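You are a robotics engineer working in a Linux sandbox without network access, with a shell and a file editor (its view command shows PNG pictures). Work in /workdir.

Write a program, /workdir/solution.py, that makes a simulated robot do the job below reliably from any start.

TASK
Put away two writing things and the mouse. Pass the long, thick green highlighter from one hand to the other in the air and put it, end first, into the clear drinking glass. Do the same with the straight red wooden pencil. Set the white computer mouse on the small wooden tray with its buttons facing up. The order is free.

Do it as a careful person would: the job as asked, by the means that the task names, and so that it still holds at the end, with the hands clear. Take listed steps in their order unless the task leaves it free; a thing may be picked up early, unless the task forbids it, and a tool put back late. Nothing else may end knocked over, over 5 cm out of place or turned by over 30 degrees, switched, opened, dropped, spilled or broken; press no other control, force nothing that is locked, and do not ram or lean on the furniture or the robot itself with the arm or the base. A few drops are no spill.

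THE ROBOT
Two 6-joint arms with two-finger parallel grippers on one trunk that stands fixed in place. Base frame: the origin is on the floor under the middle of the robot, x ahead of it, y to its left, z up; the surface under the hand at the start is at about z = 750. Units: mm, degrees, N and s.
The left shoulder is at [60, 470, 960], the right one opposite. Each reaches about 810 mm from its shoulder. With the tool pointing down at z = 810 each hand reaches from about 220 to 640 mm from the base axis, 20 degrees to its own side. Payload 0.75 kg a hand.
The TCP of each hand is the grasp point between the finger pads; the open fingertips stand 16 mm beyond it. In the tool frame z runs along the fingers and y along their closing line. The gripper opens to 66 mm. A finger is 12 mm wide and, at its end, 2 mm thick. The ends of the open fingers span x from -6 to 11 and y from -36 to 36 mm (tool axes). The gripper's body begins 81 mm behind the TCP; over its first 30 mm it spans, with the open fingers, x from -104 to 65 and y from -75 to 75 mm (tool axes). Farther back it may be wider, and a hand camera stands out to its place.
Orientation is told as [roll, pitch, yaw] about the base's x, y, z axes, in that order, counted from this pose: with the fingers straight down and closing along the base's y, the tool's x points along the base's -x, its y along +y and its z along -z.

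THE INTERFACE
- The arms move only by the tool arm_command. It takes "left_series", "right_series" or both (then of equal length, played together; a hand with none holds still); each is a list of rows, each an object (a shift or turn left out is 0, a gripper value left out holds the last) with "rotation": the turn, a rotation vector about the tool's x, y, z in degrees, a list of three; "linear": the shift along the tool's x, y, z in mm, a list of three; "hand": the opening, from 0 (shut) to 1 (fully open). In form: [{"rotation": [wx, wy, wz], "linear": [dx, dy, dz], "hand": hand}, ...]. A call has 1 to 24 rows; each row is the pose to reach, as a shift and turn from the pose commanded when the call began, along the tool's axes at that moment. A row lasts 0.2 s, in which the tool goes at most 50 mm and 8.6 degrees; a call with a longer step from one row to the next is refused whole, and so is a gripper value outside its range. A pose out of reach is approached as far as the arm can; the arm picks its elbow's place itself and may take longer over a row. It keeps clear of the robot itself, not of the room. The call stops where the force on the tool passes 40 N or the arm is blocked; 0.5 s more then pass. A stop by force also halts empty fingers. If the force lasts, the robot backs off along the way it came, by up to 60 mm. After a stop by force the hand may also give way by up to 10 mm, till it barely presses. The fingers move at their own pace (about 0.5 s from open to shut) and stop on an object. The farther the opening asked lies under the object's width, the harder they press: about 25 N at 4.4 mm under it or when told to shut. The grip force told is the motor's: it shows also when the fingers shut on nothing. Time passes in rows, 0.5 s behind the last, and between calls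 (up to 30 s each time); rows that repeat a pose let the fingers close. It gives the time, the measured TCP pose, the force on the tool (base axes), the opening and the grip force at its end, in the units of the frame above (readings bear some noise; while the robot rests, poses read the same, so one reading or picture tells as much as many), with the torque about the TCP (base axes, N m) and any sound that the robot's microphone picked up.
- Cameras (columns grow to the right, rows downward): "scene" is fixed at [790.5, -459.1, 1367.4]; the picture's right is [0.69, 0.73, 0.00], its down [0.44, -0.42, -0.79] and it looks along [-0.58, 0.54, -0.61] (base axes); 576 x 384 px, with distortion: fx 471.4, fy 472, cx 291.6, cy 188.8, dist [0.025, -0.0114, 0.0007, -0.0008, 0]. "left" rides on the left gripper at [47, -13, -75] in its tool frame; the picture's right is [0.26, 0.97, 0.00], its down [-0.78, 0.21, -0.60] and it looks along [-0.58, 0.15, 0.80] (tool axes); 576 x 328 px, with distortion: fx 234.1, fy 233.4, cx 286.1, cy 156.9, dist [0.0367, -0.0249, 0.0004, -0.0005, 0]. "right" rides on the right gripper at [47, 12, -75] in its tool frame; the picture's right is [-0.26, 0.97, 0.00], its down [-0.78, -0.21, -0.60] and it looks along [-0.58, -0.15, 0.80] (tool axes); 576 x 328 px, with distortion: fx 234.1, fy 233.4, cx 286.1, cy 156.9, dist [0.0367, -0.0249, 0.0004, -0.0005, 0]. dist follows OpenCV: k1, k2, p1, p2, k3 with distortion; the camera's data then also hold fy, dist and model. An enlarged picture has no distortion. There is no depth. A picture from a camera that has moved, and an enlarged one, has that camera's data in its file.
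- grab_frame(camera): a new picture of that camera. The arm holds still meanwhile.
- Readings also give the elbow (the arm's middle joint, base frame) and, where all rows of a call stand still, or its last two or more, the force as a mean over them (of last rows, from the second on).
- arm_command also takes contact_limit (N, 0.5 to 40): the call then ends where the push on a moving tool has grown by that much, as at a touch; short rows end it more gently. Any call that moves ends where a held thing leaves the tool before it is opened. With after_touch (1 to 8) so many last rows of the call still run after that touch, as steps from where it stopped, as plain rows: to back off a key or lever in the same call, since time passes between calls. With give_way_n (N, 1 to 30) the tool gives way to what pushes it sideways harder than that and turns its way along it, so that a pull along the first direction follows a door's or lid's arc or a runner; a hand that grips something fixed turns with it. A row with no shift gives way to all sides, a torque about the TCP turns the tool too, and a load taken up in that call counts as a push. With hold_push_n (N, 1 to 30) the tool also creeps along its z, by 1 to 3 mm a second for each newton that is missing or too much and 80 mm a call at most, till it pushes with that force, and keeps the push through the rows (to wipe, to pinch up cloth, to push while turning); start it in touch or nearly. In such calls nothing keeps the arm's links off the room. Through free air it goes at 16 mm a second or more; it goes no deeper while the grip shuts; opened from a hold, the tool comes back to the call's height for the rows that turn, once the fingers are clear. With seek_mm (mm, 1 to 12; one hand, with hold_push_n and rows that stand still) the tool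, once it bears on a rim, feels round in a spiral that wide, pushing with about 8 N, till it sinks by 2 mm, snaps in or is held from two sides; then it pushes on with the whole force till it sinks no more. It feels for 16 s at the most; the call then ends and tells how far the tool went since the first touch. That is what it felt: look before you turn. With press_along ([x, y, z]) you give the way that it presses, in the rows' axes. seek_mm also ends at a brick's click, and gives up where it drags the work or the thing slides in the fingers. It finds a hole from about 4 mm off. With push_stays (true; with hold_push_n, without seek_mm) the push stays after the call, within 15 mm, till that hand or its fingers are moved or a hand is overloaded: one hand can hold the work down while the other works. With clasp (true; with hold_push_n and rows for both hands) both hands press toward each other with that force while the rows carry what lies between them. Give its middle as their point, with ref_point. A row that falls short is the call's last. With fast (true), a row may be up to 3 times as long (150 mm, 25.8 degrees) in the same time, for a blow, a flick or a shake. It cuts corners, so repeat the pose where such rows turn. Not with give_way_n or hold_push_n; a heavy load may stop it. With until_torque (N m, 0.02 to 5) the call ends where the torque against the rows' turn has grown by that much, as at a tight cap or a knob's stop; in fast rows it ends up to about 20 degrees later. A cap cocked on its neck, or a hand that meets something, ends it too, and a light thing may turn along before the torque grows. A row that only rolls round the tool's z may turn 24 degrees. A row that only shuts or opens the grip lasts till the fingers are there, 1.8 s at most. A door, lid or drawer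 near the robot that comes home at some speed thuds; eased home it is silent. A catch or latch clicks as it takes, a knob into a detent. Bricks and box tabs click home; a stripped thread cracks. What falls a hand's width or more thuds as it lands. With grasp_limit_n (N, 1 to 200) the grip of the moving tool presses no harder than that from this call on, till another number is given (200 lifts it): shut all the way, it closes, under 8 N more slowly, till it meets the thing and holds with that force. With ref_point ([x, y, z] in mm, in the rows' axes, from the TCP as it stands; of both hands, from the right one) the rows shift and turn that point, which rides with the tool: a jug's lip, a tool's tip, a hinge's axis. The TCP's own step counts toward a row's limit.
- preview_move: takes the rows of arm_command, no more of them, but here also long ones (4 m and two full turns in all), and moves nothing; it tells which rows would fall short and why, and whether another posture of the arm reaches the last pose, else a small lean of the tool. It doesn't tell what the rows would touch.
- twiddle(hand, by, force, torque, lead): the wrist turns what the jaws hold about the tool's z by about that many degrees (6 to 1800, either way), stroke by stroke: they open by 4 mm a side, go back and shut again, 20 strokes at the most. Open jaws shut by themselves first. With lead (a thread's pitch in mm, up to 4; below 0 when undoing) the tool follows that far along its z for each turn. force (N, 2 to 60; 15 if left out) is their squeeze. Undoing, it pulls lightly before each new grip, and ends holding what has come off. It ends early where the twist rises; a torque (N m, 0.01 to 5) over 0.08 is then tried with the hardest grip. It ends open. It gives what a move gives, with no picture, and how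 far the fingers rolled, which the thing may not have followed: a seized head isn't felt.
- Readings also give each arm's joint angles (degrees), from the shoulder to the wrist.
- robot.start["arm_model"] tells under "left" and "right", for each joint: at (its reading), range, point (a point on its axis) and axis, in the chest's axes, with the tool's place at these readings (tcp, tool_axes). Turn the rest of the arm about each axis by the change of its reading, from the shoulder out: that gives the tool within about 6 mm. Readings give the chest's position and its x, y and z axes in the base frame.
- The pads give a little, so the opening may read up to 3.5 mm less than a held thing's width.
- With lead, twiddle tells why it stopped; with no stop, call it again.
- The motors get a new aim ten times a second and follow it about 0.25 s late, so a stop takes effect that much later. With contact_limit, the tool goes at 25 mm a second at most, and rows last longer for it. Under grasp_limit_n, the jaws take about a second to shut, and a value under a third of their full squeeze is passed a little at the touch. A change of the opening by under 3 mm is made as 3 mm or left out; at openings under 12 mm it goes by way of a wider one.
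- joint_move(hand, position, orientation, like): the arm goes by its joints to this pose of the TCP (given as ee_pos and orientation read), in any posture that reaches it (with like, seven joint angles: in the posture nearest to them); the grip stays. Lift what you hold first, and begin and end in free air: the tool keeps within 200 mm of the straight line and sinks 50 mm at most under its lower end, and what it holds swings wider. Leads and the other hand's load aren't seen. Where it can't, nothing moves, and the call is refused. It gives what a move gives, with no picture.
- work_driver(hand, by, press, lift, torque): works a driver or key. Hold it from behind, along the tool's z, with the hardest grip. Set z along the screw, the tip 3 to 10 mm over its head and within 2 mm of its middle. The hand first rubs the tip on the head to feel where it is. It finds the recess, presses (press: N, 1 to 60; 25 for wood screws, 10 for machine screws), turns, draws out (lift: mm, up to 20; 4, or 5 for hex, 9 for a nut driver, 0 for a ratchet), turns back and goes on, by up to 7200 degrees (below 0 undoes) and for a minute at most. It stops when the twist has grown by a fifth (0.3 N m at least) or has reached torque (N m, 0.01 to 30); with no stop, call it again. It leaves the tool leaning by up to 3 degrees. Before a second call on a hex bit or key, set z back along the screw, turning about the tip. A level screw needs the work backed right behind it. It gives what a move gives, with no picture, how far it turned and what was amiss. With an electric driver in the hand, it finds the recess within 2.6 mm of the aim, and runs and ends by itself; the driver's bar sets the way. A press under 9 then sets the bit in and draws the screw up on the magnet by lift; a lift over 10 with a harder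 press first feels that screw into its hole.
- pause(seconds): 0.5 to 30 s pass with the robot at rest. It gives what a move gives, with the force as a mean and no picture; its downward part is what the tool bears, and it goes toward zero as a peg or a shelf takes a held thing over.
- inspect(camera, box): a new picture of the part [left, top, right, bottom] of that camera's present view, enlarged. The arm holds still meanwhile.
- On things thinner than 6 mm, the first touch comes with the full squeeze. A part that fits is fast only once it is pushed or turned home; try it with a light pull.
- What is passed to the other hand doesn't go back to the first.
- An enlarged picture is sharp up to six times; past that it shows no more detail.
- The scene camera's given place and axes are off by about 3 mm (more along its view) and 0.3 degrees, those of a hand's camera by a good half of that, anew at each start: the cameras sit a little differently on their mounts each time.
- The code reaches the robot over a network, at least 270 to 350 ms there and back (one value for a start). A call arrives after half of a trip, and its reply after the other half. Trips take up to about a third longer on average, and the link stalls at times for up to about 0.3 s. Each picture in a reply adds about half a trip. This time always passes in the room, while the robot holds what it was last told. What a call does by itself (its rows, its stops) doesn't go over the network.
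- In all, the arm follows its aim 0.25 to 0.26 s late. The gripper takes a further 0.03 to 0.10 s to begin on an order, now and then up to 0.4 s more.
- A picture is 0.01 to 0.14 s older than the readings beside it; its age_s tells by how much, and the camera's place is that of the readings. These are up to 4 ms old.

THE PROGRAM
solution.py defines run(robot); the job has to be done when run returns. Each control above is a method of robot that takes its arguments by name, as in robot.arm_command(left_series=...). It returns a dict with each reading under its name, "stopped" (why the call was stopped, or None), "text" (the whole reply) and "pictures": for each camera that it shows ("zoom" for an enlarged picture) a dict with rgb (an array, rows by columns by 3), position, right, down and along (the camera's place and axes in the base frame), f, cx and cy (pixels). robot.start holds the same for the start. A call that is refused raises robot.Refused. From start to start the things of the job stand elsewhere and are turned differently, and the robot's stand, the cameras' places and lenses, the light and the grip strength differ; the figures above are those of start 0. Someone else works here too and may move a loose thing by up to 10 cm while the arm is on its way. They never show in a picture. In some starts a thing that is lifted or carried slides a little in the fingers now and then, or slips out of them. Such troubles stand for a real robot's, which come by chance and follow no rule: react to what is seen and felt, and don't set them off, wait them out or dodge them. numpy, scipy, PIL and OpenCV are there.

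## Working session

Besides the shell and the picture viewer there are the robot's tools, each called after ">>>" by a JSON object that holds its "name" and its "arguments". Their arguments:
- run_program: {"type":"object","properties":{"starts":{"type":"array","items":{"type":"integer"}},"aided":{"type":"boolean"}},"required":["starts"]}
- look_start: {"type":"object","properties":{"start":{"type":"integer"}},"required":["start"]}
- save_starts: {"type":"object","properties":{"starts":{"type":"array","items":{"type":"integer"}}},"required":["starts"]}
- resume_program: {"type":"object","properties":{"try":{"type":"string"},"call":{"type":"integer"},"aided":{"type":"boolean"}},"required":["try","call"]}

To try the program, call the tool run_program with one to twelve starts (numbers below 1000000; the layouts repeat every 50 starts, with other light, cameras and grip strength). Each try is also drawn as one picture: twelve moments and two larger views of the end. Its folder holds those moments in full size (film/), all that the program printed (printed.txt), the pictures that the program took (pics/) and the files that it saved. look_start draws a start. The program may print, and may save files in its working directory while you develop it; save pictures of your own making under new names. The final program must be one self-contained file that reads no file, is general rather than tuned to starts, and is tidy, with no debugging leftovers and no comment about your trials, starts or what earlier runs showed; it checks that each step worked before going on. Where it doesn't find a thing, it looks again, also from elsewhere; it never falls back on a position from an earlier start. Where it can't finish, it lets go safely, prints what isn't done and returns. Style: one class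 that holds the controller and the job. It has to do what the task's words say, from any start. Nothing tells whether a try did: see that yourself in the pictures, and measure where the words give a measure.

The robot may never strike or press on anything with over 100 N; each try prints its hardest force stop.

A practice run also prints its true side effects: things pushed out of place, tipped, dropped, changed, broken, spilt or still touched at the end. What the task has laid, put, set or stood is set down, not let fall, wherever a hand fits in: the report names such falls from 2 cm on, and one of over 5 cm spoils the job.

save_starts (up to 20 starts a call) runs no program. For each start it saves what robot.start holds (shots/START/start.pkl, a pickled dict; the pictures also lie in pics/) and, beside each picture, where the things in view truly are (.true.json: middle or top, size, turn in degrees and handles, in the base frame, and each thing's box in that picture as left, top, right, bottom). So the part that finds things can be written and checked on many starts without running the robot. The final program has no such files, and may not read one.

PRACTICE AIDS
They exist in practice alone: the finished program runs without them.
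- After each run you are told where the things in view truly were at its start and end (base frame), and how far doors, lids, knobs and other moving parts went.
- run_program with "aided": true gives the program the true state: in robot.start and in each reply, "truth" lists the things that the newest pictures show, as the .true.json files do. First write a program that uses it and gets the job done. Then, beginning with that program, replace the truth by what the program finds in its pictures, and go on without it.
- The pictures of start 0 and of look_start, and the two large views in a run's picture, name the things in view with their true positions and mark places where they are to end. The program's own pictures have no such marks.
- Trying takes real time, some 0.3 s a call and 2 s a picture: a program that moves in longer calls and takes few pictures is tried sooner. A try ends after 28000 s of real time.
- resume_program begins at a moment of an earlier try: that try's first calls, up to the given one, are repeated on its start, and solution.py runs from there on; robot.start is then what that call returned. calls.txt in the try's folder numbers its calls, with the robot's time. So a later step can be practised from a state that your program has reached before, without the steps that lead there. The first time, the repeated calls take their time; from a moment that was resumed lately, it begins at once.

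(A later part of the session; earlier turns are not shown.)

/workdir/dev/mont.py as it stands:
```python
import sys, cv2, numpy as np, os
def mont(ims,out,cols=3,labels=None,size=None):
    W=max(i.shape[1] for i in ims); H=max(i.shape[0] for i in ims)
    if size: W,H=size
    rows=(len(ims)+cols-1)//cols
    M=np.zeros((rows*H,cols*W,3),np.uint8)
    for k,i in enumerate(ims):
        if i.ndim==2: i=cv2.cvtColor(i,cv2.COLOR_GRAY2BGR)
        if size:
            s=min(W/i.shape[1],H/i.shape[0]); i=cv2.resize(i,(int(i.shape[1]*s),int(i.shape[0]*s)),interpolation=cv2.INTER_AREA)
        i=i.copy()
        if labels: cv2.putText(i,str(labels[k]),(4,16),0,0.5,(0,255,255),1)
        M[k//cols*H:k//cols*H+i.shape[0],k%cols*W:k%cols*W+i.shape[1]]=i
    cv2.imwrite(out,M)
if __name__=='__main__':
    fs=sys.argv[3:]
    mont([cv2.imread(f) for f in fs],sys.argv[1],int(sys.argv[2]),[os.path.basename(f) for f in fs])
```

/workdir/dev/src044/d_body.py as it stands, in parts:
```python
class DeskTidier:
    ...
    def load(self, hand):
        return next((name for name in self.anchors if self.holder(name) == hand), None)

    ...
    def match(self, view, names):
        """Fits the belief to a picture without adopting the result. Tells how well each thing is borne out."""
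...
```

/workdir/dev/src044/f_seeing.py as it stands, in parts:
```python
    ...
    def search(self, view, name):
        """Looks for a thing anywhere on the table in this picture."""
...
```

View /workdir/runs/044_start520/film.png

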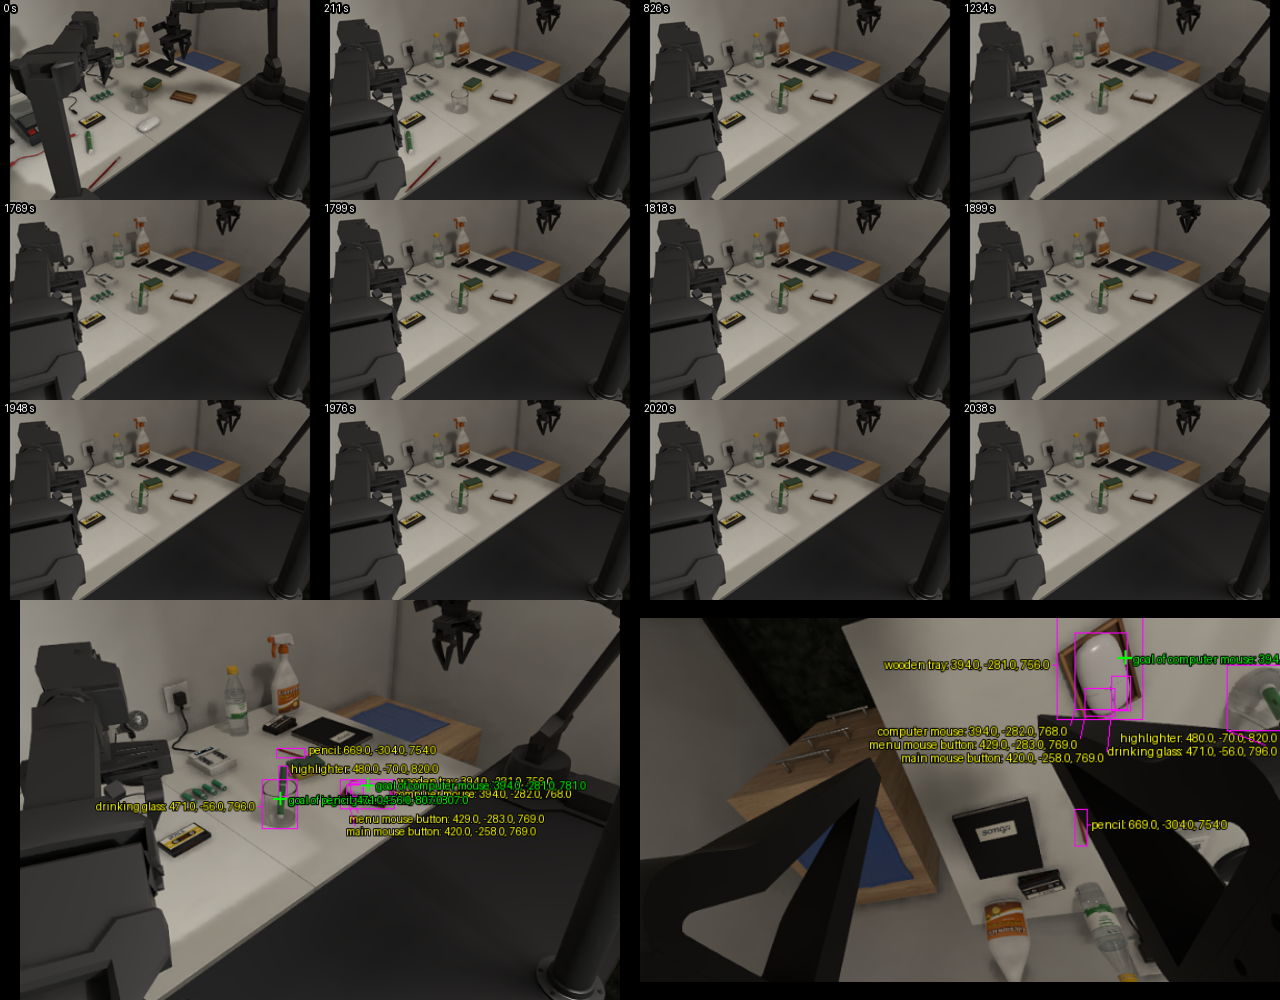

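```bash
cd /workdir && sed -n '1,2p;44,52p;225,345p' runs/044_start520/dbg.txt | cut -c1-215
```

```text
[4 4s]   adopt highlighter scene False  [452.  234.  758.5] sup 0.98 
[5 4s]   adopt highlighter scene False  [410.  256.  758.5] sup 0.76 
[54 112s] travel left [323.   63.3 996.3] miss [-0.7 -1.   0.3] [0.3 0.2 0. ] q [56 24 68  2 85 -2] w 66.0 F [-10.3, 17.6, -6.4] cpu 0.0
[55 112s]   adopt highlighter left False  [448.  232.  758.5] sup 0.99 
[55 112s]   adopt highlighter left False  [498.  208.  758.5] sup 0.99 
[56 116s] travel left [ 361.5  276.2 1004.8] miss [ 0.1 -0.7  0.2] [ 0.3 -0.3  0.1] q [ 31  -1 102   2  76  -3] w 66.0 F [12.3, -8.7, 3.5] cpu 0.0
[57 116s]   adopt highlighter left True  [450.  232.  758.5] sup 0.99 (array([446.7, 233.3, 758.5]), [0.89, -0.46, 0.0])
[58 121s] travel left [351.  240.  951.6] miss [-0.8  0.2 -1.6] [-0.1 -0.1  0. ] q [ 43   0 113 -11  58  53] w 66.0 F [2.1, -1.7, 5.6] cpu 0.0
[59 121s]   see left sur 1 high 0.99[ 0.8 -0.9 -0.6]
[59 121s] DONE find ['highlighter'] cpu 4
[60 121s]   see scene sur 0 penc 0.87[-0.1  0.3 -0. ]
[221 380s] DONE plan_meeting ['pencil'] cpu 1
[222 384s] grip right 66.0 -> 65.7 0.1
[223 389s] travel left [407.   57.8 925.4] miss [ 0.2 -2.1 -0.5] [ 0.1 -0.1 -0.5] q [ 61  25  93 -52  45 -10] w 6.2 F [-7.5, 13.3, 1.1] cpu 0.1
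[225 389s]   see left sur 0 penc 1.00[-0.3  0.   0.1]
[225 389s]      held penc [-15.7  -0.3  12.5] ang -170.7 
[225 389s]   see scene sur 0 high 1.00[-0.  0. -0.] tray 1.00[0. 0. 0.]
[228 401s] travel right [404.1 -68.3 946.5] miss [ 2.6 -0.1  0.2] [-0.4  0.2 -0.1] q [ 32  28  92  66  59 128] w 65.7 F [-14.7, -10.0, 0.5] cpu 0.1
[230 401s]   see right sur 1 glas 1.00[ 0.3 -0.5  0.3] high 0.77[ 0.3 -0.5  0.2] penc 0.81[-2.6 -1.9 -2.6]
[230 401s]      held penc [-19.3  -0.4  10.6] ang -169.1 
[230 401s]   see left sur 0 penc 0.65[ 0.3 -0.1  0.1]
[230 401s]      held penc [-19.   -0.4  10.7] ang -169.1 
[233 409s] slide right [392.7 -45.9 932.8] miss [-0.2 -0.5 -1.4] [-0.2 -0.3 -0. ] q [ 36  29  92  67  54 129] w 65.7 F [-7.8, -5.3, -4.2] cpu 0.0
[235 409s]   see right sur 0 glas 1.00[-0.1  0.  -0.1] high 1.00[-0.1  0.1 -0.2] penc 0.81[ 0.4 -0.2  0.3]
[235 409s]      held penc [-18.3  -0.4  10.6] ang -169.8 
[235 409s]   see left sur 0 penc 1.00[-0.   0.   0.1]
[235 409s]      held penc [-18.3  -0.4  10.7] ang -169.7 
[237 414s] slide right [388.7 -27.8 920.3] miss [ 1.2 -0.2 -0.8] [-0.3  0.1 -0.5] q [ 38  32  91  69  52 128] w 65.7 F [-14.3, -10.6, 2.1] cpu 0.0
[239 414s]   see right sur 0 glas 1.00[-0.2  0.  -0.1] penc 0.81[0.3 0.2 0.4]
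[239 414s]      held penc [-17.7  -0.4  10.9] ang -169.5 
[239 414s]   see left sur 0 penc 1.00[ 0. -0.  0.]
[239 414s]      held penc [-17.7  -0.4  10.9] ang -169.5 
[240 416s] slide right [388.9 -27.2 920.3] miss [ 0.9 -0.4 -0.3] [ 0.  -0.  -0.3] q [ 38  32  91  69  53 128] w 65.7 F [-13.7, -10.6, 1.5] cpu 0.0
[242 420s] grip right 0 -> 6.5 33.2
[242 420s]   attach pencil right [42.9  0.  49.1] [-0.71, -0.0, -0.7]
[243 422s] grip left 45 -> 45.0 0.0
[244 425s] slide left [367.9  58.2 962.8] miss [-0.5  1.4 -0.4] [ 0.1  0.2 -0.1] q [ 66  18  96 -50  50 -10] w 45.0 F [7.9, -14.0, -3.9] cpu 0.0
[246 425s]   see left sur 2 glas 0.72[ 0.3  0.6 -0.1] high 0.67[0.1 0.6 0. ] mous 0.90[ 0.3 -0.  -0.3] penc 1.00[0.7 1.7 0. ] tray 1.00[ 0.3  0.  -0.2]
[246 425s]      held penc [43.9  0.1 48.8] ang -134.8 
[246 425s]   see right sur 1 glas 1.00[ 0.2 -0.1  0. ] penc 0.97[ 0.1 -0.5 -0.1]
[246 425s]      held penc [44.1 -0.4 48.7] ang -134.7 
[248 434s] travel left [ 232.4  389.7 1080.1] miss [-0.8  0.6 -1. ] [0.2 0.2 0.4] q [ 24 -32 116   2  96  -1] w 45.0 F [8.7, -5.9, 5.2] cpu 0.1
[248 434s] DONE hand_over ['pencil'] cpu 3
[251 445s] travel right [ 406.6   -3.5 1020.4] miss [-1.2  0.5 -0.5] [-0.3 -0.   0.2] q [ 72  35  67 -66  70  86] w 6.2 F [8.7, 25.2, 0.1] cpu 0.1
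[252 447s] grip left 66.0 -> 66.0 0.0
[254 455s] travel left [512.7  95.8 958.4] miss [-1.3  1.3 -1.1] [0.4 0.3 0.3] q [ 27  42  53  38  77 -80] w 66.0 F [-17.1, 9.8, -0.8] cpu 0.1
[257 455s]   see left sur 3 glas 0.67[ 0.5  0.5 -0.1] high 0.95[-0.1  0.2  0.3] mous 0.79[-0.3  0.1  0.1] penc 0.84[1.9 3.  2.5] tray 0.91[-0.3  0.1  0.1]
[257 455s]      held penc [45.3 -0.3 52.2] ang -135.1 
[257 455s]   see scene sur 2 glas 0.87[-0.4 -0.6 -0. ] high 0.98[-0.1  0.2  0.1] mous 1.00[-0.  0.  0.] penc 0.79[-0.3 -0.4 -0.3] tray 1.00[-0.  0.  0.]
[257 455s]      held penc [45.8 -0.5 52.2] ang -135.2 
[257 455s]   see right sur 0 penc 1.00[ 0.1 -0.1 -0.1]
[257 455s]      held penc [45.9 -0.5 52.1] ang -135.2 
[259 461s] slide right [ 409.6   -6.  1004.4] miss [ 0.2 -0.2 -1. ] [ 0.1  0.  -0.1] q [ 71  35  69 -67  68  88] w 6.2 F [-0.4, -5.4, -2.8] cpu 0.0
[262 461s]   see left sur 1 glas 0.67[0.2 0.2 0. ] high 0.96[-0.1  0.   0.3] mous 0.77[-0.2 -0.2  0.1] penc 0.83[-0.1  0.4 -0.1] tray 0.91[-0.2 -0.1  0.1]
[262 461s]      held penc [45.5 -0.6 52.3] ang -135.0 
[262 461s]   see scene sur 1 glas 0.87[-0.2 -0.3 -0. ] high 0.97[-0.1  0.1  0.1] mous 1.00[-0.  0.  0.] penc 0.78[-0.  -0.2 -0.4] tray 1.00[-0.  0.  0.]
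[262 461s]      held penc [45.9 -0.8 52.5] ang -135.2 
[262 461s]   see right sur 0 penc 1.00[ 0.  0. -0.]
[262 461s]      held penc [45.9 -0.7 52.5] ang -135.1 
[263 467s] slide right [434.5 -20.5 921.6] miss [-0.3 -0.7 -1.9] [-0.1 -0.  -0. ] q [ 68  41  77 -73  60 100] w 6.2 F [1.0, 4.3, 5.7] cpu 0.0
[266 467s]   !! verify [] the pencil lies otherwise in the fingers than was thought
[266 467s]   !! insert ['pencil'] the pencil lies otherwise in the fingers than was thought
[267 474s] slide left [ 519.5  127.9 1001.7] miss [1.6 2.1 2.1] [-0.4  0.2 -0.1] q [ 24  39  49  37  84 -79] w 66.0 F [-1.7, 0.4, -8.1] cpu 0.0
[269 481s] travel left [ 232.4  389.7 1080.1] miss [-1.6  0.4 -0.6] [-0.1  0.3  0. ] q [ 24 -32 115   2  96   0] w 66.0 F [8.5, -3.8, 4.6] cpu 0.1
[269 481s] DONE recover ['pencil'] cpu 0
[270 481s]   see scene sur 1 high 1.00[-0.  0. -0.] mous 1.00[0. 0. 0.] penc 1.00[0.1 0.2 0. ] tray 1.00[0. 0. 0.]
[270 481s]      held penc [55.3 -0.3 60.9] ang 44.7 
[272 481s]   adopt glass scene False  [ 296. -188.  750.] sup 0.31 
[273 481s]   adopt glass scene False  [498. -92. 750.] sup 0.00 
[274 481s]   adopt glass scene False  [708. -24. 750.] sup 0.37 
[275 481s]   adopt glass scene False  [464. 206. 750.] sup 0.48 
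[277 492s] travel right [342.   50.  918.7] miss [-1.2  0.5 -2.4] [-0.1  0.2  0. ] q [ 80  49  61 -67  73  97] w 6.2 F [1.0, 5.8, 5.1] cpu 0.4
[278 492s]   see scene sur 1 glas 1.00[ 0.2 -0.6  0. ]
[280 492s]   adopt glass scene True  [ 726. -280.  750.] sup 0.72 (array([ 721.3, -282.3,  750. ]), [1.0, 0.0, 0.0])
[280 492s] DONE find ['glass'] cpu 2
[283 506s] travel right [ 677.9 -356.3 1035.5] miss [-0.  -2.2 -6.2] [-0.1  0.6  0.5] q [ -4  38  60  63  60 -84] w 6.2 F [-10.4, 1.2, 2.4] cpu 0.2
[286 506s]   see left sur 0 
[286 506s]   see scene sur 1 penc 0.99[-0.6 -1.  -1.2]
[286 506s]      held penc [56.7 -0.3 60.7] ang 45.8 
[286 506s]   see right sur 3 penc 1.00[-1.7  0.6 -0.1]
[286 506s]      held penc [54.9  0.3 60.7] ang 45.8 
[290 510s]   see left sur 0 
[290 510s]   see scene sur 0 penc 1.00[-0.   0.  -0.1]
[290 510s]      held penc [54.9  0.3 60.7] ang 45.9 
[290 510s]   see right sur 0 penc 1.00[-0.1 -0.   0.1]
[290 510s]      held penc [54.9  0.3 60.8] ang 45.8 
[291 513s]   !! verify [] the glass is not where it was expected
[291 513s]   !! insert ['pencil'] the glass is not where it was expected
[291 513s] DONE recover ['pencil'] cpu 0
[292 513s]   see scene sur 1 glas 0.69[-0.3  0.4 -0. ] high 1.00[ 0. -0. -0.] penc 1.00[-0.1 -0.  -0.1]
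[292 513s]      held penc [54.9  0.3 60.7] ang 45.7 
[292 513s] DONE find ['glass'] cpu 0
[293 515s] travel right [ 679.  -354.9 1035.6] miss [ 1.6 -1.   1.3] [ 0.4  0.5 -0.1] q [ -3  38  58  61  60 -82] w 6.2 F [-2.3, 0.3, -8.8] cpu 0.0
[296 515s]   see left sur 0 
[296 515s]   see scene sur 0 penc 1.00[-0.1 -0.1 -1.1]
[296 515s]      held penc [55.9  0.3 61.1] ang 46.0 
[296 515s]   see right sur 2 penc 1.00[-1.   0.2 -0.4]
[296 515s]      held penc [54.9  0.5 60.8] ang 45.9 
[300 519s]   see left sur 0 
[300 519s]   see scene sur 0 penc 0.99[-0.  -0.1  0.1]
[300 519s]      held penc [54.9  0.5 60.7] ang 46.0 
[300 519s]   see right sur 0 penc 1.00[-0.1 -0.1  0. ]
[300 519s]      held penc [54.9  0.4 60.7] ang 45.9 
[301 522s]   !! verify [] the glass is not where it was expected
[301 522s]   !! insert ['pencil'] the glass is not where it was expected
[301 522s] DONE recover ['pencil'] cpu 0
[302 522s]   see scene sur 0 glas 0.75[-0.  -0.5 -0. ] high 1.00[ 0. -0. -0.] penc 0.89[-0.  -0.  -0.1]
[302 522s]      held penc [54.9  0.4 60.7] ang 45.8 
[302 522s] DONE find ['glass'] cpu 0
[303 526s] travel right [ 639.9 -285.5 1036.5] miss [ 0.5 -0.6 -3.2] [-0.5  0.5 -0.3] q [  6  39  49  42  71 -97] w 6.5 F [-29.4, -3.4, -8.3] cpu 0.0
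[306 526s]   see left sur 0 
[306 526s]   see scene sur 1 penc 0.93[ 0.3  0.2 -1.2]
[306 526s]      held penc [55.6  0.5 61.7] ang 47.0 
[306 526s]   see right sur 3 high 0.88[-1.7  0.1 -0.7] penc 1.00[-0.9 -0.1 -0.2]
[306 526s]      held penc [54.7  0.4 61.5] ang 46.9 
[310 529s]   see left sur 0 
[310 529s]   see scene sur 0 glas 1.00[-0.4  1.7 -0. ] penc 0.90[-0.  0.  0.]
[310 529s]      held penc [54.7  0.4 61.5] ang 47.0 
[310 529s]   see right sur 0 high 0.78[-0.1 -0.  -0.1] penc 1.00[ 0.  -0.1 -0. ]
[310 529s]      held penc [54.7  0.4 61.5] ang 46.9 
[313 537s] slide right [ 647.3 -282.8 1018.1] miss [-0.4 -0.  -1. ] [-0.2 -0.   0.2] q [  6  40  49  42  69 -97] w 6.5 F [6.8, 1.4, -0.1] cpu 0.0
[316 537s]   see left sur 0 
[316 537s]   see scene sur 0 glas 0.63[-0.3 -0.8 -0. ] penc 0.93[ 0.  -0.2 -0.1]
[316 537s]      held penc [54.9  0.4 61.4] ang 47.0 
[316 537s]   see right sur 1 high 0.57 REJ penc 1.00[-0.2 -0.1  0. ]
[316 537s]      held penc [54.7  0.3 61.4] ang 46.9 
[318 545s] slide right [ 676.1 -283.6  935. ] miss [ 0.4 -0.5 -0.1] [0.1 0.1 0.1] q [   6   51   45   43   64 -102] w 6.5 F [18.7, 1.9, -5.4] cpu 0.0
[321 545s]   see left sur 0 
[321 545s]   see scene sur 0 glas 0.49 REJ penc 1.00[ 0.2 -1.3 -0.7]
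[321 545s]      held penc [56.1  0.3 61.1] ang 47.3 
[321 545s]   see right sur 5 glas 0.55 REJ high 1.00[ 0.7 -0.7  0.7] penc 0.98[-1.5  0.1 -0.1]
[321 545s]      held penc [54.7  0.4 61. ] ang 47.3 
```

```bash
cd /workdir && cat > dev/phantoms.py <<'E'
import glob,re,json,numpy as np,collections
NAME={'highlighter':'highlighter','pencil':'pencil','drinking glass':'glass','computer mouse':'mouse','wooden tray':'tray'}
T={}
for n in range(40):
    T[n]={NAME[t['name']]:np.array(t['centre'][:2]) for t in json.load(open(glob.glob('shots/%d/pics/*scene.true.json'%n)[0]))['things'] if t['name'] in NAME}
for name in ('glass','tray'):
    S=collections.defaultdict(list)
    for f in sorted(glob.glob('runs/0[2-4]*/dbg.txt')):
        run,s=re.match(r'runs/(\d+)_start(\d+)',f).groups()
        if int(run)<28 or name not in T[int(s)%50]: continue
        for l in open(f):
            m=re.search(r'adopt %s (\w+) (True|False)  \[ *([-\d.]+) +([-\d.]+) +[-\d.]+ *\] sup ([\d.]+)'%name,l)
            if m:
                p=np.array([float(m[3]),float(m[4])]); d=np.linalg.norm(p-T[int(s)%50][name])
                S['scene' if m[1]=='scene' else 'hand','true' if d<20 else 'near' if d<150 else 'far'].append((float(m[5]),m[2],run,s,p.tolist()))
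    for k,v in sorted(S.items()):
        v.sort(); print(name,k,len(v),[x[0] for x in v][:25] if k[1]=='true' else [(x[0],x[1][0],x[2],x[3],x[4]) for x in v][-9:])
E
python3 dev/phantoms.py; cat src/c_pictures.py | sed -n 95,173p
```

```text
glass ('hand', 'far') 2867 [(1.0, 'F', '030', '326', [726.0, -66.0]), (1.0, 'F', '030', '326', [726.0, 126.0]), (1.0, 'F', '030', '326', [728.0, -6.0]), (1.0, 'F', '030', '326', [728.0, -2.0]), (1.0, 'F', '030', '326', [728.0, -2.0]), (1.0, 'F', '030', '326', [738.0, -76.0]), (1.0, 'F', '030', '326', [738.0, 84.0]), (1.0, 'T', '030', '326', [704.0, -46.0]), (1.0, 'T', '030', '326', [738.0, 166.0])]
glass ('hand', 'near') 327 [(0.86, 'F', '030', '322', [626.0, 30.0]), (0.9, 'F', '030', '322', [704.0, -18.0]), (1.0, 'F', '030', '322', [514.0, -102.0]), (1.0, 'F', '030', '322', [668.0, -28.0]), (1.0, 'F', '030', '322', [668.0, -28.0]), (1.0, 'F', '030', '326', [530.0, -18.0]), (1.0, 'F', '030', '326', [542.0, -6.0]), (1.0, 'F', '030', '326', [590.0, -118.0]), (1.0, 'F', '030', '326', [596.0, -72.0])]
glass ('hand', 'true') 5 [0.26, 0.5, 0.78, 0.9, 0.96]
glass ('scene', 'far') 393 [(0.53, 'F', '032', '351', [726.0, 66.0]), (0.53, 'F', '036', '351', [726.0, 68.0]), (0.54, 'F', '035', '351', [726.0, 68.0]), (0.54, 'F', '035', '351', [726.0, 68.0]), (0.54, 'F', '037', '32', [364.0, -148.0]), (0.62, 'F', '044', '520', [726.0, -280.0]), (0.7, 'F', '033', '416', [620.0, 238.0]), (0.72, 'T', '044', '520', [726.0, -280.0]), (0.73, 'F', '035', '152', [734.0, -240.0])]
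glass ('scene', 'near') 25 [(0.17, 'F', '035', '201', [324.0, -140.0]), (0.32, 'F', '035', '152', [494.0, -110.0]), (0.34, 'F', '032', '370', [444.0, -190.0]), (0.45, 'F', '044', '516', [428.0, -152.0]), (0.5, 'F', '030', '322', [596.0, -72.0]), (0.91, 'T', '030', '325', [518.0, -154.0]), (0.95, 'T', '031', '326', [574.0, -146.0]), (0.97, 'T', '036', '351', [444.0, -88.0]), (1.0, 'T', '033', '401', [432.0, 14.0])]
glass ('scene', 'true') 135 [0.0, 0.0, 0.0, 0.0, 0.77, 0.8, 0.81, 0.85, 0.86, 0.87, 0.88, 0.89, 0.9, 0.9, 0.91, 0.91, 0.94, 0.94, 0.94, 0.95, 0.95, 0.95, 0.95, 0.95, 0.95]
tray ('scene', 'far') 6 [(0.25, 'F', '028', '210', [610.0, -212.0]), (0.35, 'F', '036', '378', [596.0, -236.0]), (0.36, 'F', '028', '210', [642.0, -314.0]), (0.44, 'F', '033', '402', [214.0, -368.0]), (0.47, 'F', '033', '402', [212.0, -418.0]), (0.52, 'F', '033', '402', [214.0, -326.0])]
tray ('scene', 'near') 3 [(0.26, 'F', '036', '378', [354.0, -188.0]), (0.32, 'F', '028', '210', [534.0, -228.0]), (0.43, 'F', '036', '378', [262.0, -240.0])]
tray ('scene', 'true') 117 [0.86, 0.87, 0.9, 0.9, 0.91, 0.91, 0.91, 0.91, 0.92, 0.92, 0.93, 0.93, 0.93, 0.95, 0.95, 0.95, 0.96, 0.96, 0.96, 0.97, 0.97, 0.97, 0.97, 0.97, 0.97]
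            flank = int(min(3 + 2 * blur + 1.4 * edge.width * scale, 20))
            peak = profile - np.maximum(np.roll(profile, flank, 1), np.roll(profile, -flank, 1))
            answer = peak * (1 + blur) * (2 + 4 / edge.width)
        else:
            answer = -gaussian_filter1d(profile, 2 * blur, order=1) * (blur + 1) * 7.5
        strength = strength + answer[:, 24:-24].clip(0)
    return strength / (strength + 0.5)


def best_shift(slopes, weights, evidence, start, reach, rng):
    """Searches the whitened state for the step that lays the most edge points on evidence."""
    _, gains, ways = np.linalg.svd(slopes * np.sqrt(weights / weights.sum())[:, None], full_matrices=False)
    count = max(1, np.count_nonzero(gains > 0.05))
    ways, spread = ways[:count], 1 / np.sqrt(1 + (4 * gains[:count] / reach) ** 2)
    effect, known, rows = ways @ slopes.T, ways @ start, np.arange(len(slopes))

    def best(steps):
        column = np.rint(2 * (steps @ effect + reach)).astype(int).clip(0, evidence.shape[1] - 1)
        return steps[np.argmax(evidence[rows, column] @ weights - 0.5 * ((known + steps) ** 2).sum(1))]

    step = np.zeros(count)
    for size in (1.3, 1, 0.5, 0.25):
        step = best(step + np.vstack([np.zeros(count), rng.normal(size=(800, count)) * spread * size]))
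    for way in list(np.diag(spread)) * 2:
        step = best(step + np.linspace(-3, 3, 49)[:, None] * way)
    return step @ ways


def plan_evidence(view, where, shade):
    """How much each of these places looks like a piece of an outline, for 16 ways that the outline may face."""
    ways = [direction(22.5 * k)[:2] for k in range(16)]
    plan = sample(view.shades[shade], where)
    plan = 3 * blurred(plan, 1) if shade == "blue" else 1.5 * blurred((plan - 0.1).clip(0), 0.8)
    plan -= blurred(plan, 5)
    if shade == "thread":
        return np.array([np.tanh(3 * plan)] * len(ways))
    slope = gradient(plan)
    evidence = np.array([np.tanh(-10 * slope @ way) for way in ways])
    if shade == "blue":  # a white thing's tint is faint, so the shadow round its foot counts as well
        curvature = gradient(gradient(blurred(sample(view.shades["dark"], where), 1.5)))
        evidence += [np.tanh(-150 * curvature @ way @ way) for way in ways]
    return evidence


def outline_scores(evidence, length, width, power):
    """For each inner cell of the plan: the mean evidence along an outline round it at its best turn, and that turn."""
    curve = oval(length, width, power, 20000)
    run = np.r_[0, np.cumsum(norm(np.diff(curve, axis=0), axis=1))]
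    picks = np.searchsorted(run, np.linspace(0, run[-1], 49)[:-1] + 1).clip(1)
    points, normals = curve[picks], (curve[picks] - curve[picks - 1])[:, ::-1] * [1, -1]
    rows, columns = np.subtract(evidence.shape[1:], 2 * PLAN_MARGIN)
    yaws = np.arange(0, 180, 180 if length == width else 3 if width < 20 else 6)
    scores = np.zeros((len(yaws), rows, columns), np.float32)
    for score, yaw in zip(scores, yaws):
        spin = turn(0, 0, yaw)[:2, :2].T
        for (i, j), normal in zip(np.rint(points @ spin / PLAN_CELL).astype(int) + PLAN_MARGIN, normals @ spin):
            score += evidence[round(heading(normal) / 22.5) % 16, i:i + rows, j:j + columns]
    return scores.max(0) / len(points), yaws[scores.argmax(0)]


def patches(view, camera, thing):
    """Yields the places on the table, the likeliest first, where the picture has an outline like the thing's."""
    shades, height, *shape = thing.patch
    xs, ys = np.arange(40, 840, PLAN_CELL), np.arange(-660, 660, PLAN_CELL)
    inner = slice(PLAN_MARGIN, -PLAN_MARGIN)
    seen = place(inv(camera), block(xs, ys, [TABLE + height])).reshape(len(xs), len(ys), 3)
    where = pixels(view, seen)
    inside = (seen[..., 2] > 25) & (np.abs(where - view.size / 2) < view.size / 2).all(2)
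    for shade in shades.split():
        score, yaw = outline_scores(np.float32(plan_evidence(view, where, shade) * inside), *shape)
        if "white" in shades:
            score *= 5 * (blurred(sample(view.shades["white"], where) * inside, 6)[inner, inner] - 0.8).clip(0)
        for _ in range(4):
            i, j = np.unravel_index(score.argmax(), score.shape)
            if score[i, j] > 0.15:
                yield frame((xs[inner][i], ys[inner][j], TABLE + thing.lift), turn(0, 0, yaw[i, j]))
            score[max(i - 20, 0):i + 21, max(j - 20, 0):j + 21] = 0
```

```bash
cd /workdir && python3 dev/mont.py /tmp/m.png 3 runs/044_start520/fit_{278,280,292,302,310,321}.jpg
```

```text
(no output)
```

View /tmp/m.png

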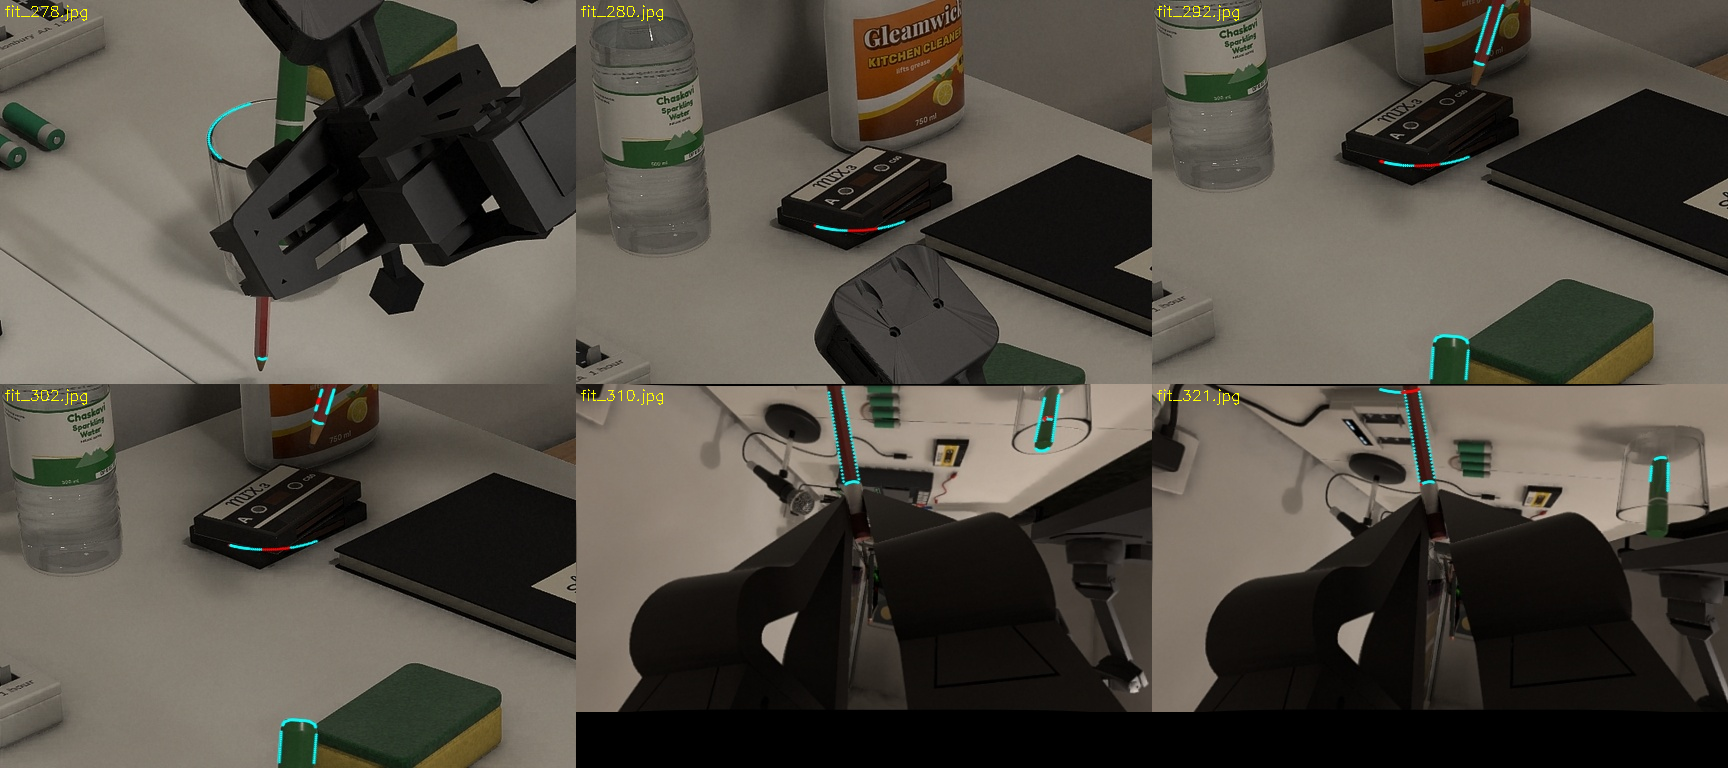

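```bash
cd /workdir && sed -n 1,96p src/c_pictures.py; ls dev
```

```text
# ---------------------------------------------------------------- pictures

def blurred(image, sigma):
    return cv2.GaussianBlur(image, (0, 0), sigma)


def gradient(image):
    return np.stack(np.gradient(image, axis=(0, 1)), -1)


def develop(picture):
    """Takes the distortion out of a picture and splits it into the shades that the things stand out in."""
    focal = np.array([picture["f"], picture.get("fy", picture["f"])])
    centre = np.array([picture["cx"], picture["cy"]])
    rgb = np.asarray(picture["rgb"], np.float32)
    if picture.get("dist") is not None:
        lens = np.array([[focal[0], 0, centre[0]], [0, focal[1], centre[1]], [0, 0, 1]])
        grid = cv2.initUndistortRectifyMap(lens, np.array(picture["dist"]), None, lens, rgb.shape[1::-1], cv2.CV_32FC1)
        rgb = cv2.remap(rgb, *grid, cv2.INTER_CUBIC, borderMode=cv2.BORDER_REPLICATE).clip(0)
    rgb = blurred(rgb, 0.7)
    grey = rgb.mean(2)
    rgb /= np.median(rgb[grey >= np.percentile(grey, 70)], 0) + 1
    red, green, blue = rgb.transpose(2, 0, 1)
    grey = rgb.mean(2)
    dark = -np.log(grey + 0.08)
    shades = {
        "green": 3 * (green - np.maximum(red, blue)) / (green + red + 0.3),
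        "red": 2 * (red - green) / (red + green + 0.3),
        "brown": 3 * (red - blue) / (red + blue + 0.3),
        "blue": blurred(30 * (blue - (red + green) / 2) / (grey + 0.5), 1).clip(-1, 1.5),
        "white": np.float32((grey > 0.35) & (np.ptp(rgb, axis=2) < 0.2 * grey + 0.03)),
        "dark": dark,
        "light": 2.5 * grey.clip(0, 1.15),
        "thread": 6 * cv2.morphologyEx(dark, cv2.MORPH_TOPHAT, np.ones((7, 7), np.uint8)),
    }
    axes = Rotation.from_matrix(np.c_[picture["right"], picture["down"], picture["along"]]).as_matrix()
    return Record(shades=shades, focal=focal, centre=centre, size=np.array(grey.shape[::-1]),
                  pose=frame(picture["position"], axes))


def pixels(view, points):
    """Where points that are given in the camera's axes show."""
    return points[..., :2] / np.maximum(points[..., 2:], 5) * view.focal + view.centre


def sample(image, where):
    where = where.astype(np.float32)
    return cv2.remap(image, where[..., 0], where[..., 1], cv2.INTER_LINEAR, borderMode=cv2.BORDER_REPLICATE)


def front_edge(view):
    """The x at which the light top of the table begins."""
    xs, ys = np.arange(160, 360, 4), np.arange(-350, 351, 20)
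    where = pixels(view, place(inv(view.pose), block(xs, ys, [TABLE])).reshape(len(xs), len(ys), 3))
    light = np.percentile(sample(view.shades["light"], where), 70, axis=1)
    return xs[np.argmax(light[3:] - light[:-3])] + 6


def trace(view, pose, edge):
    """Points along an edge of a thing at this pose before the camera, and the edge's normals in the picture."""
    points = edge.points
    flat = pixels(view, place(pose, points))
    if edge.kind == "outline":
        order = cv2.convexHull(flat.astype(np.float32), returnPoints=False)[:, 0]
        points, flat = points[np.r_[order, order[0]]], flat[np.r_[order, order[0]]]
    steps = np.diff(flat, axis=0)
    lengths = norm(steps, axis=1) + 1e-9
    ends = np.r_[0, np.cumsum(lengths)]
    marks = np.arange(0.5, ends[-1], max(1.0, ends[-1] / 1500))
    piece = np.searchsorted(ends, marks) - 1
    points = points[piece] + np.diff(points, axis=0)[piece] * ((marks - ends[piece]) / lengths[piece])[:, None]
    normals = steps[piece, ::-1] * [1, -1] / lengths[piece, None]
    seen = place(pose, points)
    shows = (seen[:, 2] > 25) & (np.abs(pixels(view, seen) - view.size / 2) < view.size / 2 - 5).all(1)
    if edge.kind == "outline":
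        shows &= (points[:, 0] > edge.span[0]) & (points[:, 0] < edge.span[1])
    elif edge.core is not None:
        facing = seen - place(pose, edge.core)
        shows &= (facing * seen).sum(1) < -0.42 * norm(facing, axis=1) * norm(seen, axis=1)
    keep = np.flatnonzero(shows)
    keep = keep[::max(1, round(np.sqrt(len(keep)) / 5))]
    return points[keep], normals[keep]


def edge_evidence(view, edge, where, normals, reach, blur, scale):
    """From 0 to 1: how much the picture looks like the edge, each half pixel along the normals."""
    offsets = np.arange(-2 * (reach + 12), 2 * (reach + 12) + 1) / 2
    rays = where[:, None] + offsets[:, None] * normals[:, None]
    sideways = normals[:, None, ::-1] * [-1, 1]
    strength = 0
    for shade in edge.shades:
        profile = sum(sample(view.shades[shade], rays + s * sideways) for s in (-1.2, 0, 1.2)) / 3
        if edge.kind == "line":
            profile = gaussian_filter1d(profile, blur + 0.3 * edge.width * scale)
            flank = int(min(3 + 2 * blur + 1.4 * edge.width * scale, 20))
            peak = profile - np.maximum(np.roll(profile, flank, 1), np.roll(profile, -flank, 1))
_src.py
a.png
b.png
b1.py
b2.py
base.py
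c.py
cal.pkl
calsnap.py
caltest.py
caltest2.py
cand.py
cand2.py
carry.py
collect007.py
cs.py
dist.py
drop_mouse.py
drop_mouse2.py
drop_pen.py
edge.py
err0.pkl
err4.pkl
fing.py
fr2.py
fric.py
g1.py
k1.py
k2.py
k3.py
kin.py
lagdata.py
lay.py
lib.py
m0.png
m18.png
m9.png
mcases.py
mexp.py
mont.py
moved.py
mshow.py
mtest.py
off.py
ortho.py
p1.py
p2.py
p3.py
parktest.py
phantoms.py
plan.py
plan1.py
plan2.py
plan3.py
plan4.py
probe.py
probe_b.pkl
probe_fit.py
probe_fit2.py
replay.py
s.py
shape.py
slips.py
snap.py
sol_017.py
src013
src019
src022
src027
src030
src032
src034
src036
src044
statesnap.py
sub.py
summ.py
swing.py
swing_test.py
t.py
t1.py
t2.py
t3.py
t4.py
t5.py
t6.py
t7.py
tail.py
tedge.py
tr.py
tr2.py
tr3.py
tr4.py
trunk.py
trunk2.py
vis.py
votes.py
white.py
```

```bash
cd /workdir && grep -h "adopt glass scene.*sup 0.\(7[0-3]\|5[0-4]\)" runs/033_start416/dbg.txt runs/035_start152/dbg.txt runs/035_start351/dbg.txt runs/037_start32/dbg.txt; f=""; for r in 033_start416 035_start152 035_start351 037_start32; do n=$(grep "adopt glass scene.*sup 0.\(7[0-3]\|5[3-4]\)" runs/$r/dbg.txt | head -1 | sed 's/^\[\([0-9]*\) .*/\1/'); f="$f runs/$r/fit_$(printf %03d $n).jpg"; done; python3 dev/mont.py /tmp/m.png 2 $f; python3 - <<'E'
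import glob,json,pickle,numpy as np
E=[]
for n in range(40):
    p=json.load(open(glob.glob('shots/%d/pics/*scene.json'%n)[0])); T=json.load(open(glob.glob('shots/%d/pics/*scene.true.json'%n)[0]))['things']
    g=[t for t in T if t['name']=='drinking glass']
    pos=np.array(p.get('position') or p.get('pos'))
    if g: d=pos-[*g[0]['centre'][:2],842]; E.append(round(np.degrees(np.arcsin(d[2]/np.linalg.norm(d)))))
print(sorted(E))
E
```

```text
[156 314s]   adopt glass scene False  [620. 238. 750.] sup 0.70 
[105 206s]   adopt glass scene False  [ 734. -240.  750.] sup 0.73 
[189 396s]   adopt glass scene False  [726.  68. 750.] sup 0.54 
[214 430s]   adopt glass scene False  [726.  68. 750.] sup 0.54 
[98 194s]   adopt glass scene False  [ 364. -148.  750.] sup 0.54 
[29, 38, 38, 40, 41, 41, 42, 42, 42, 43, 44, 45, 45, 48, 50, 50, 51, 52, 53, 53, 53, 54, 57, 57, 58, 59, 59, 59, 62, 62, 62, 62, 62, 64, 65, 66, 66, 67, 69, 73]
```

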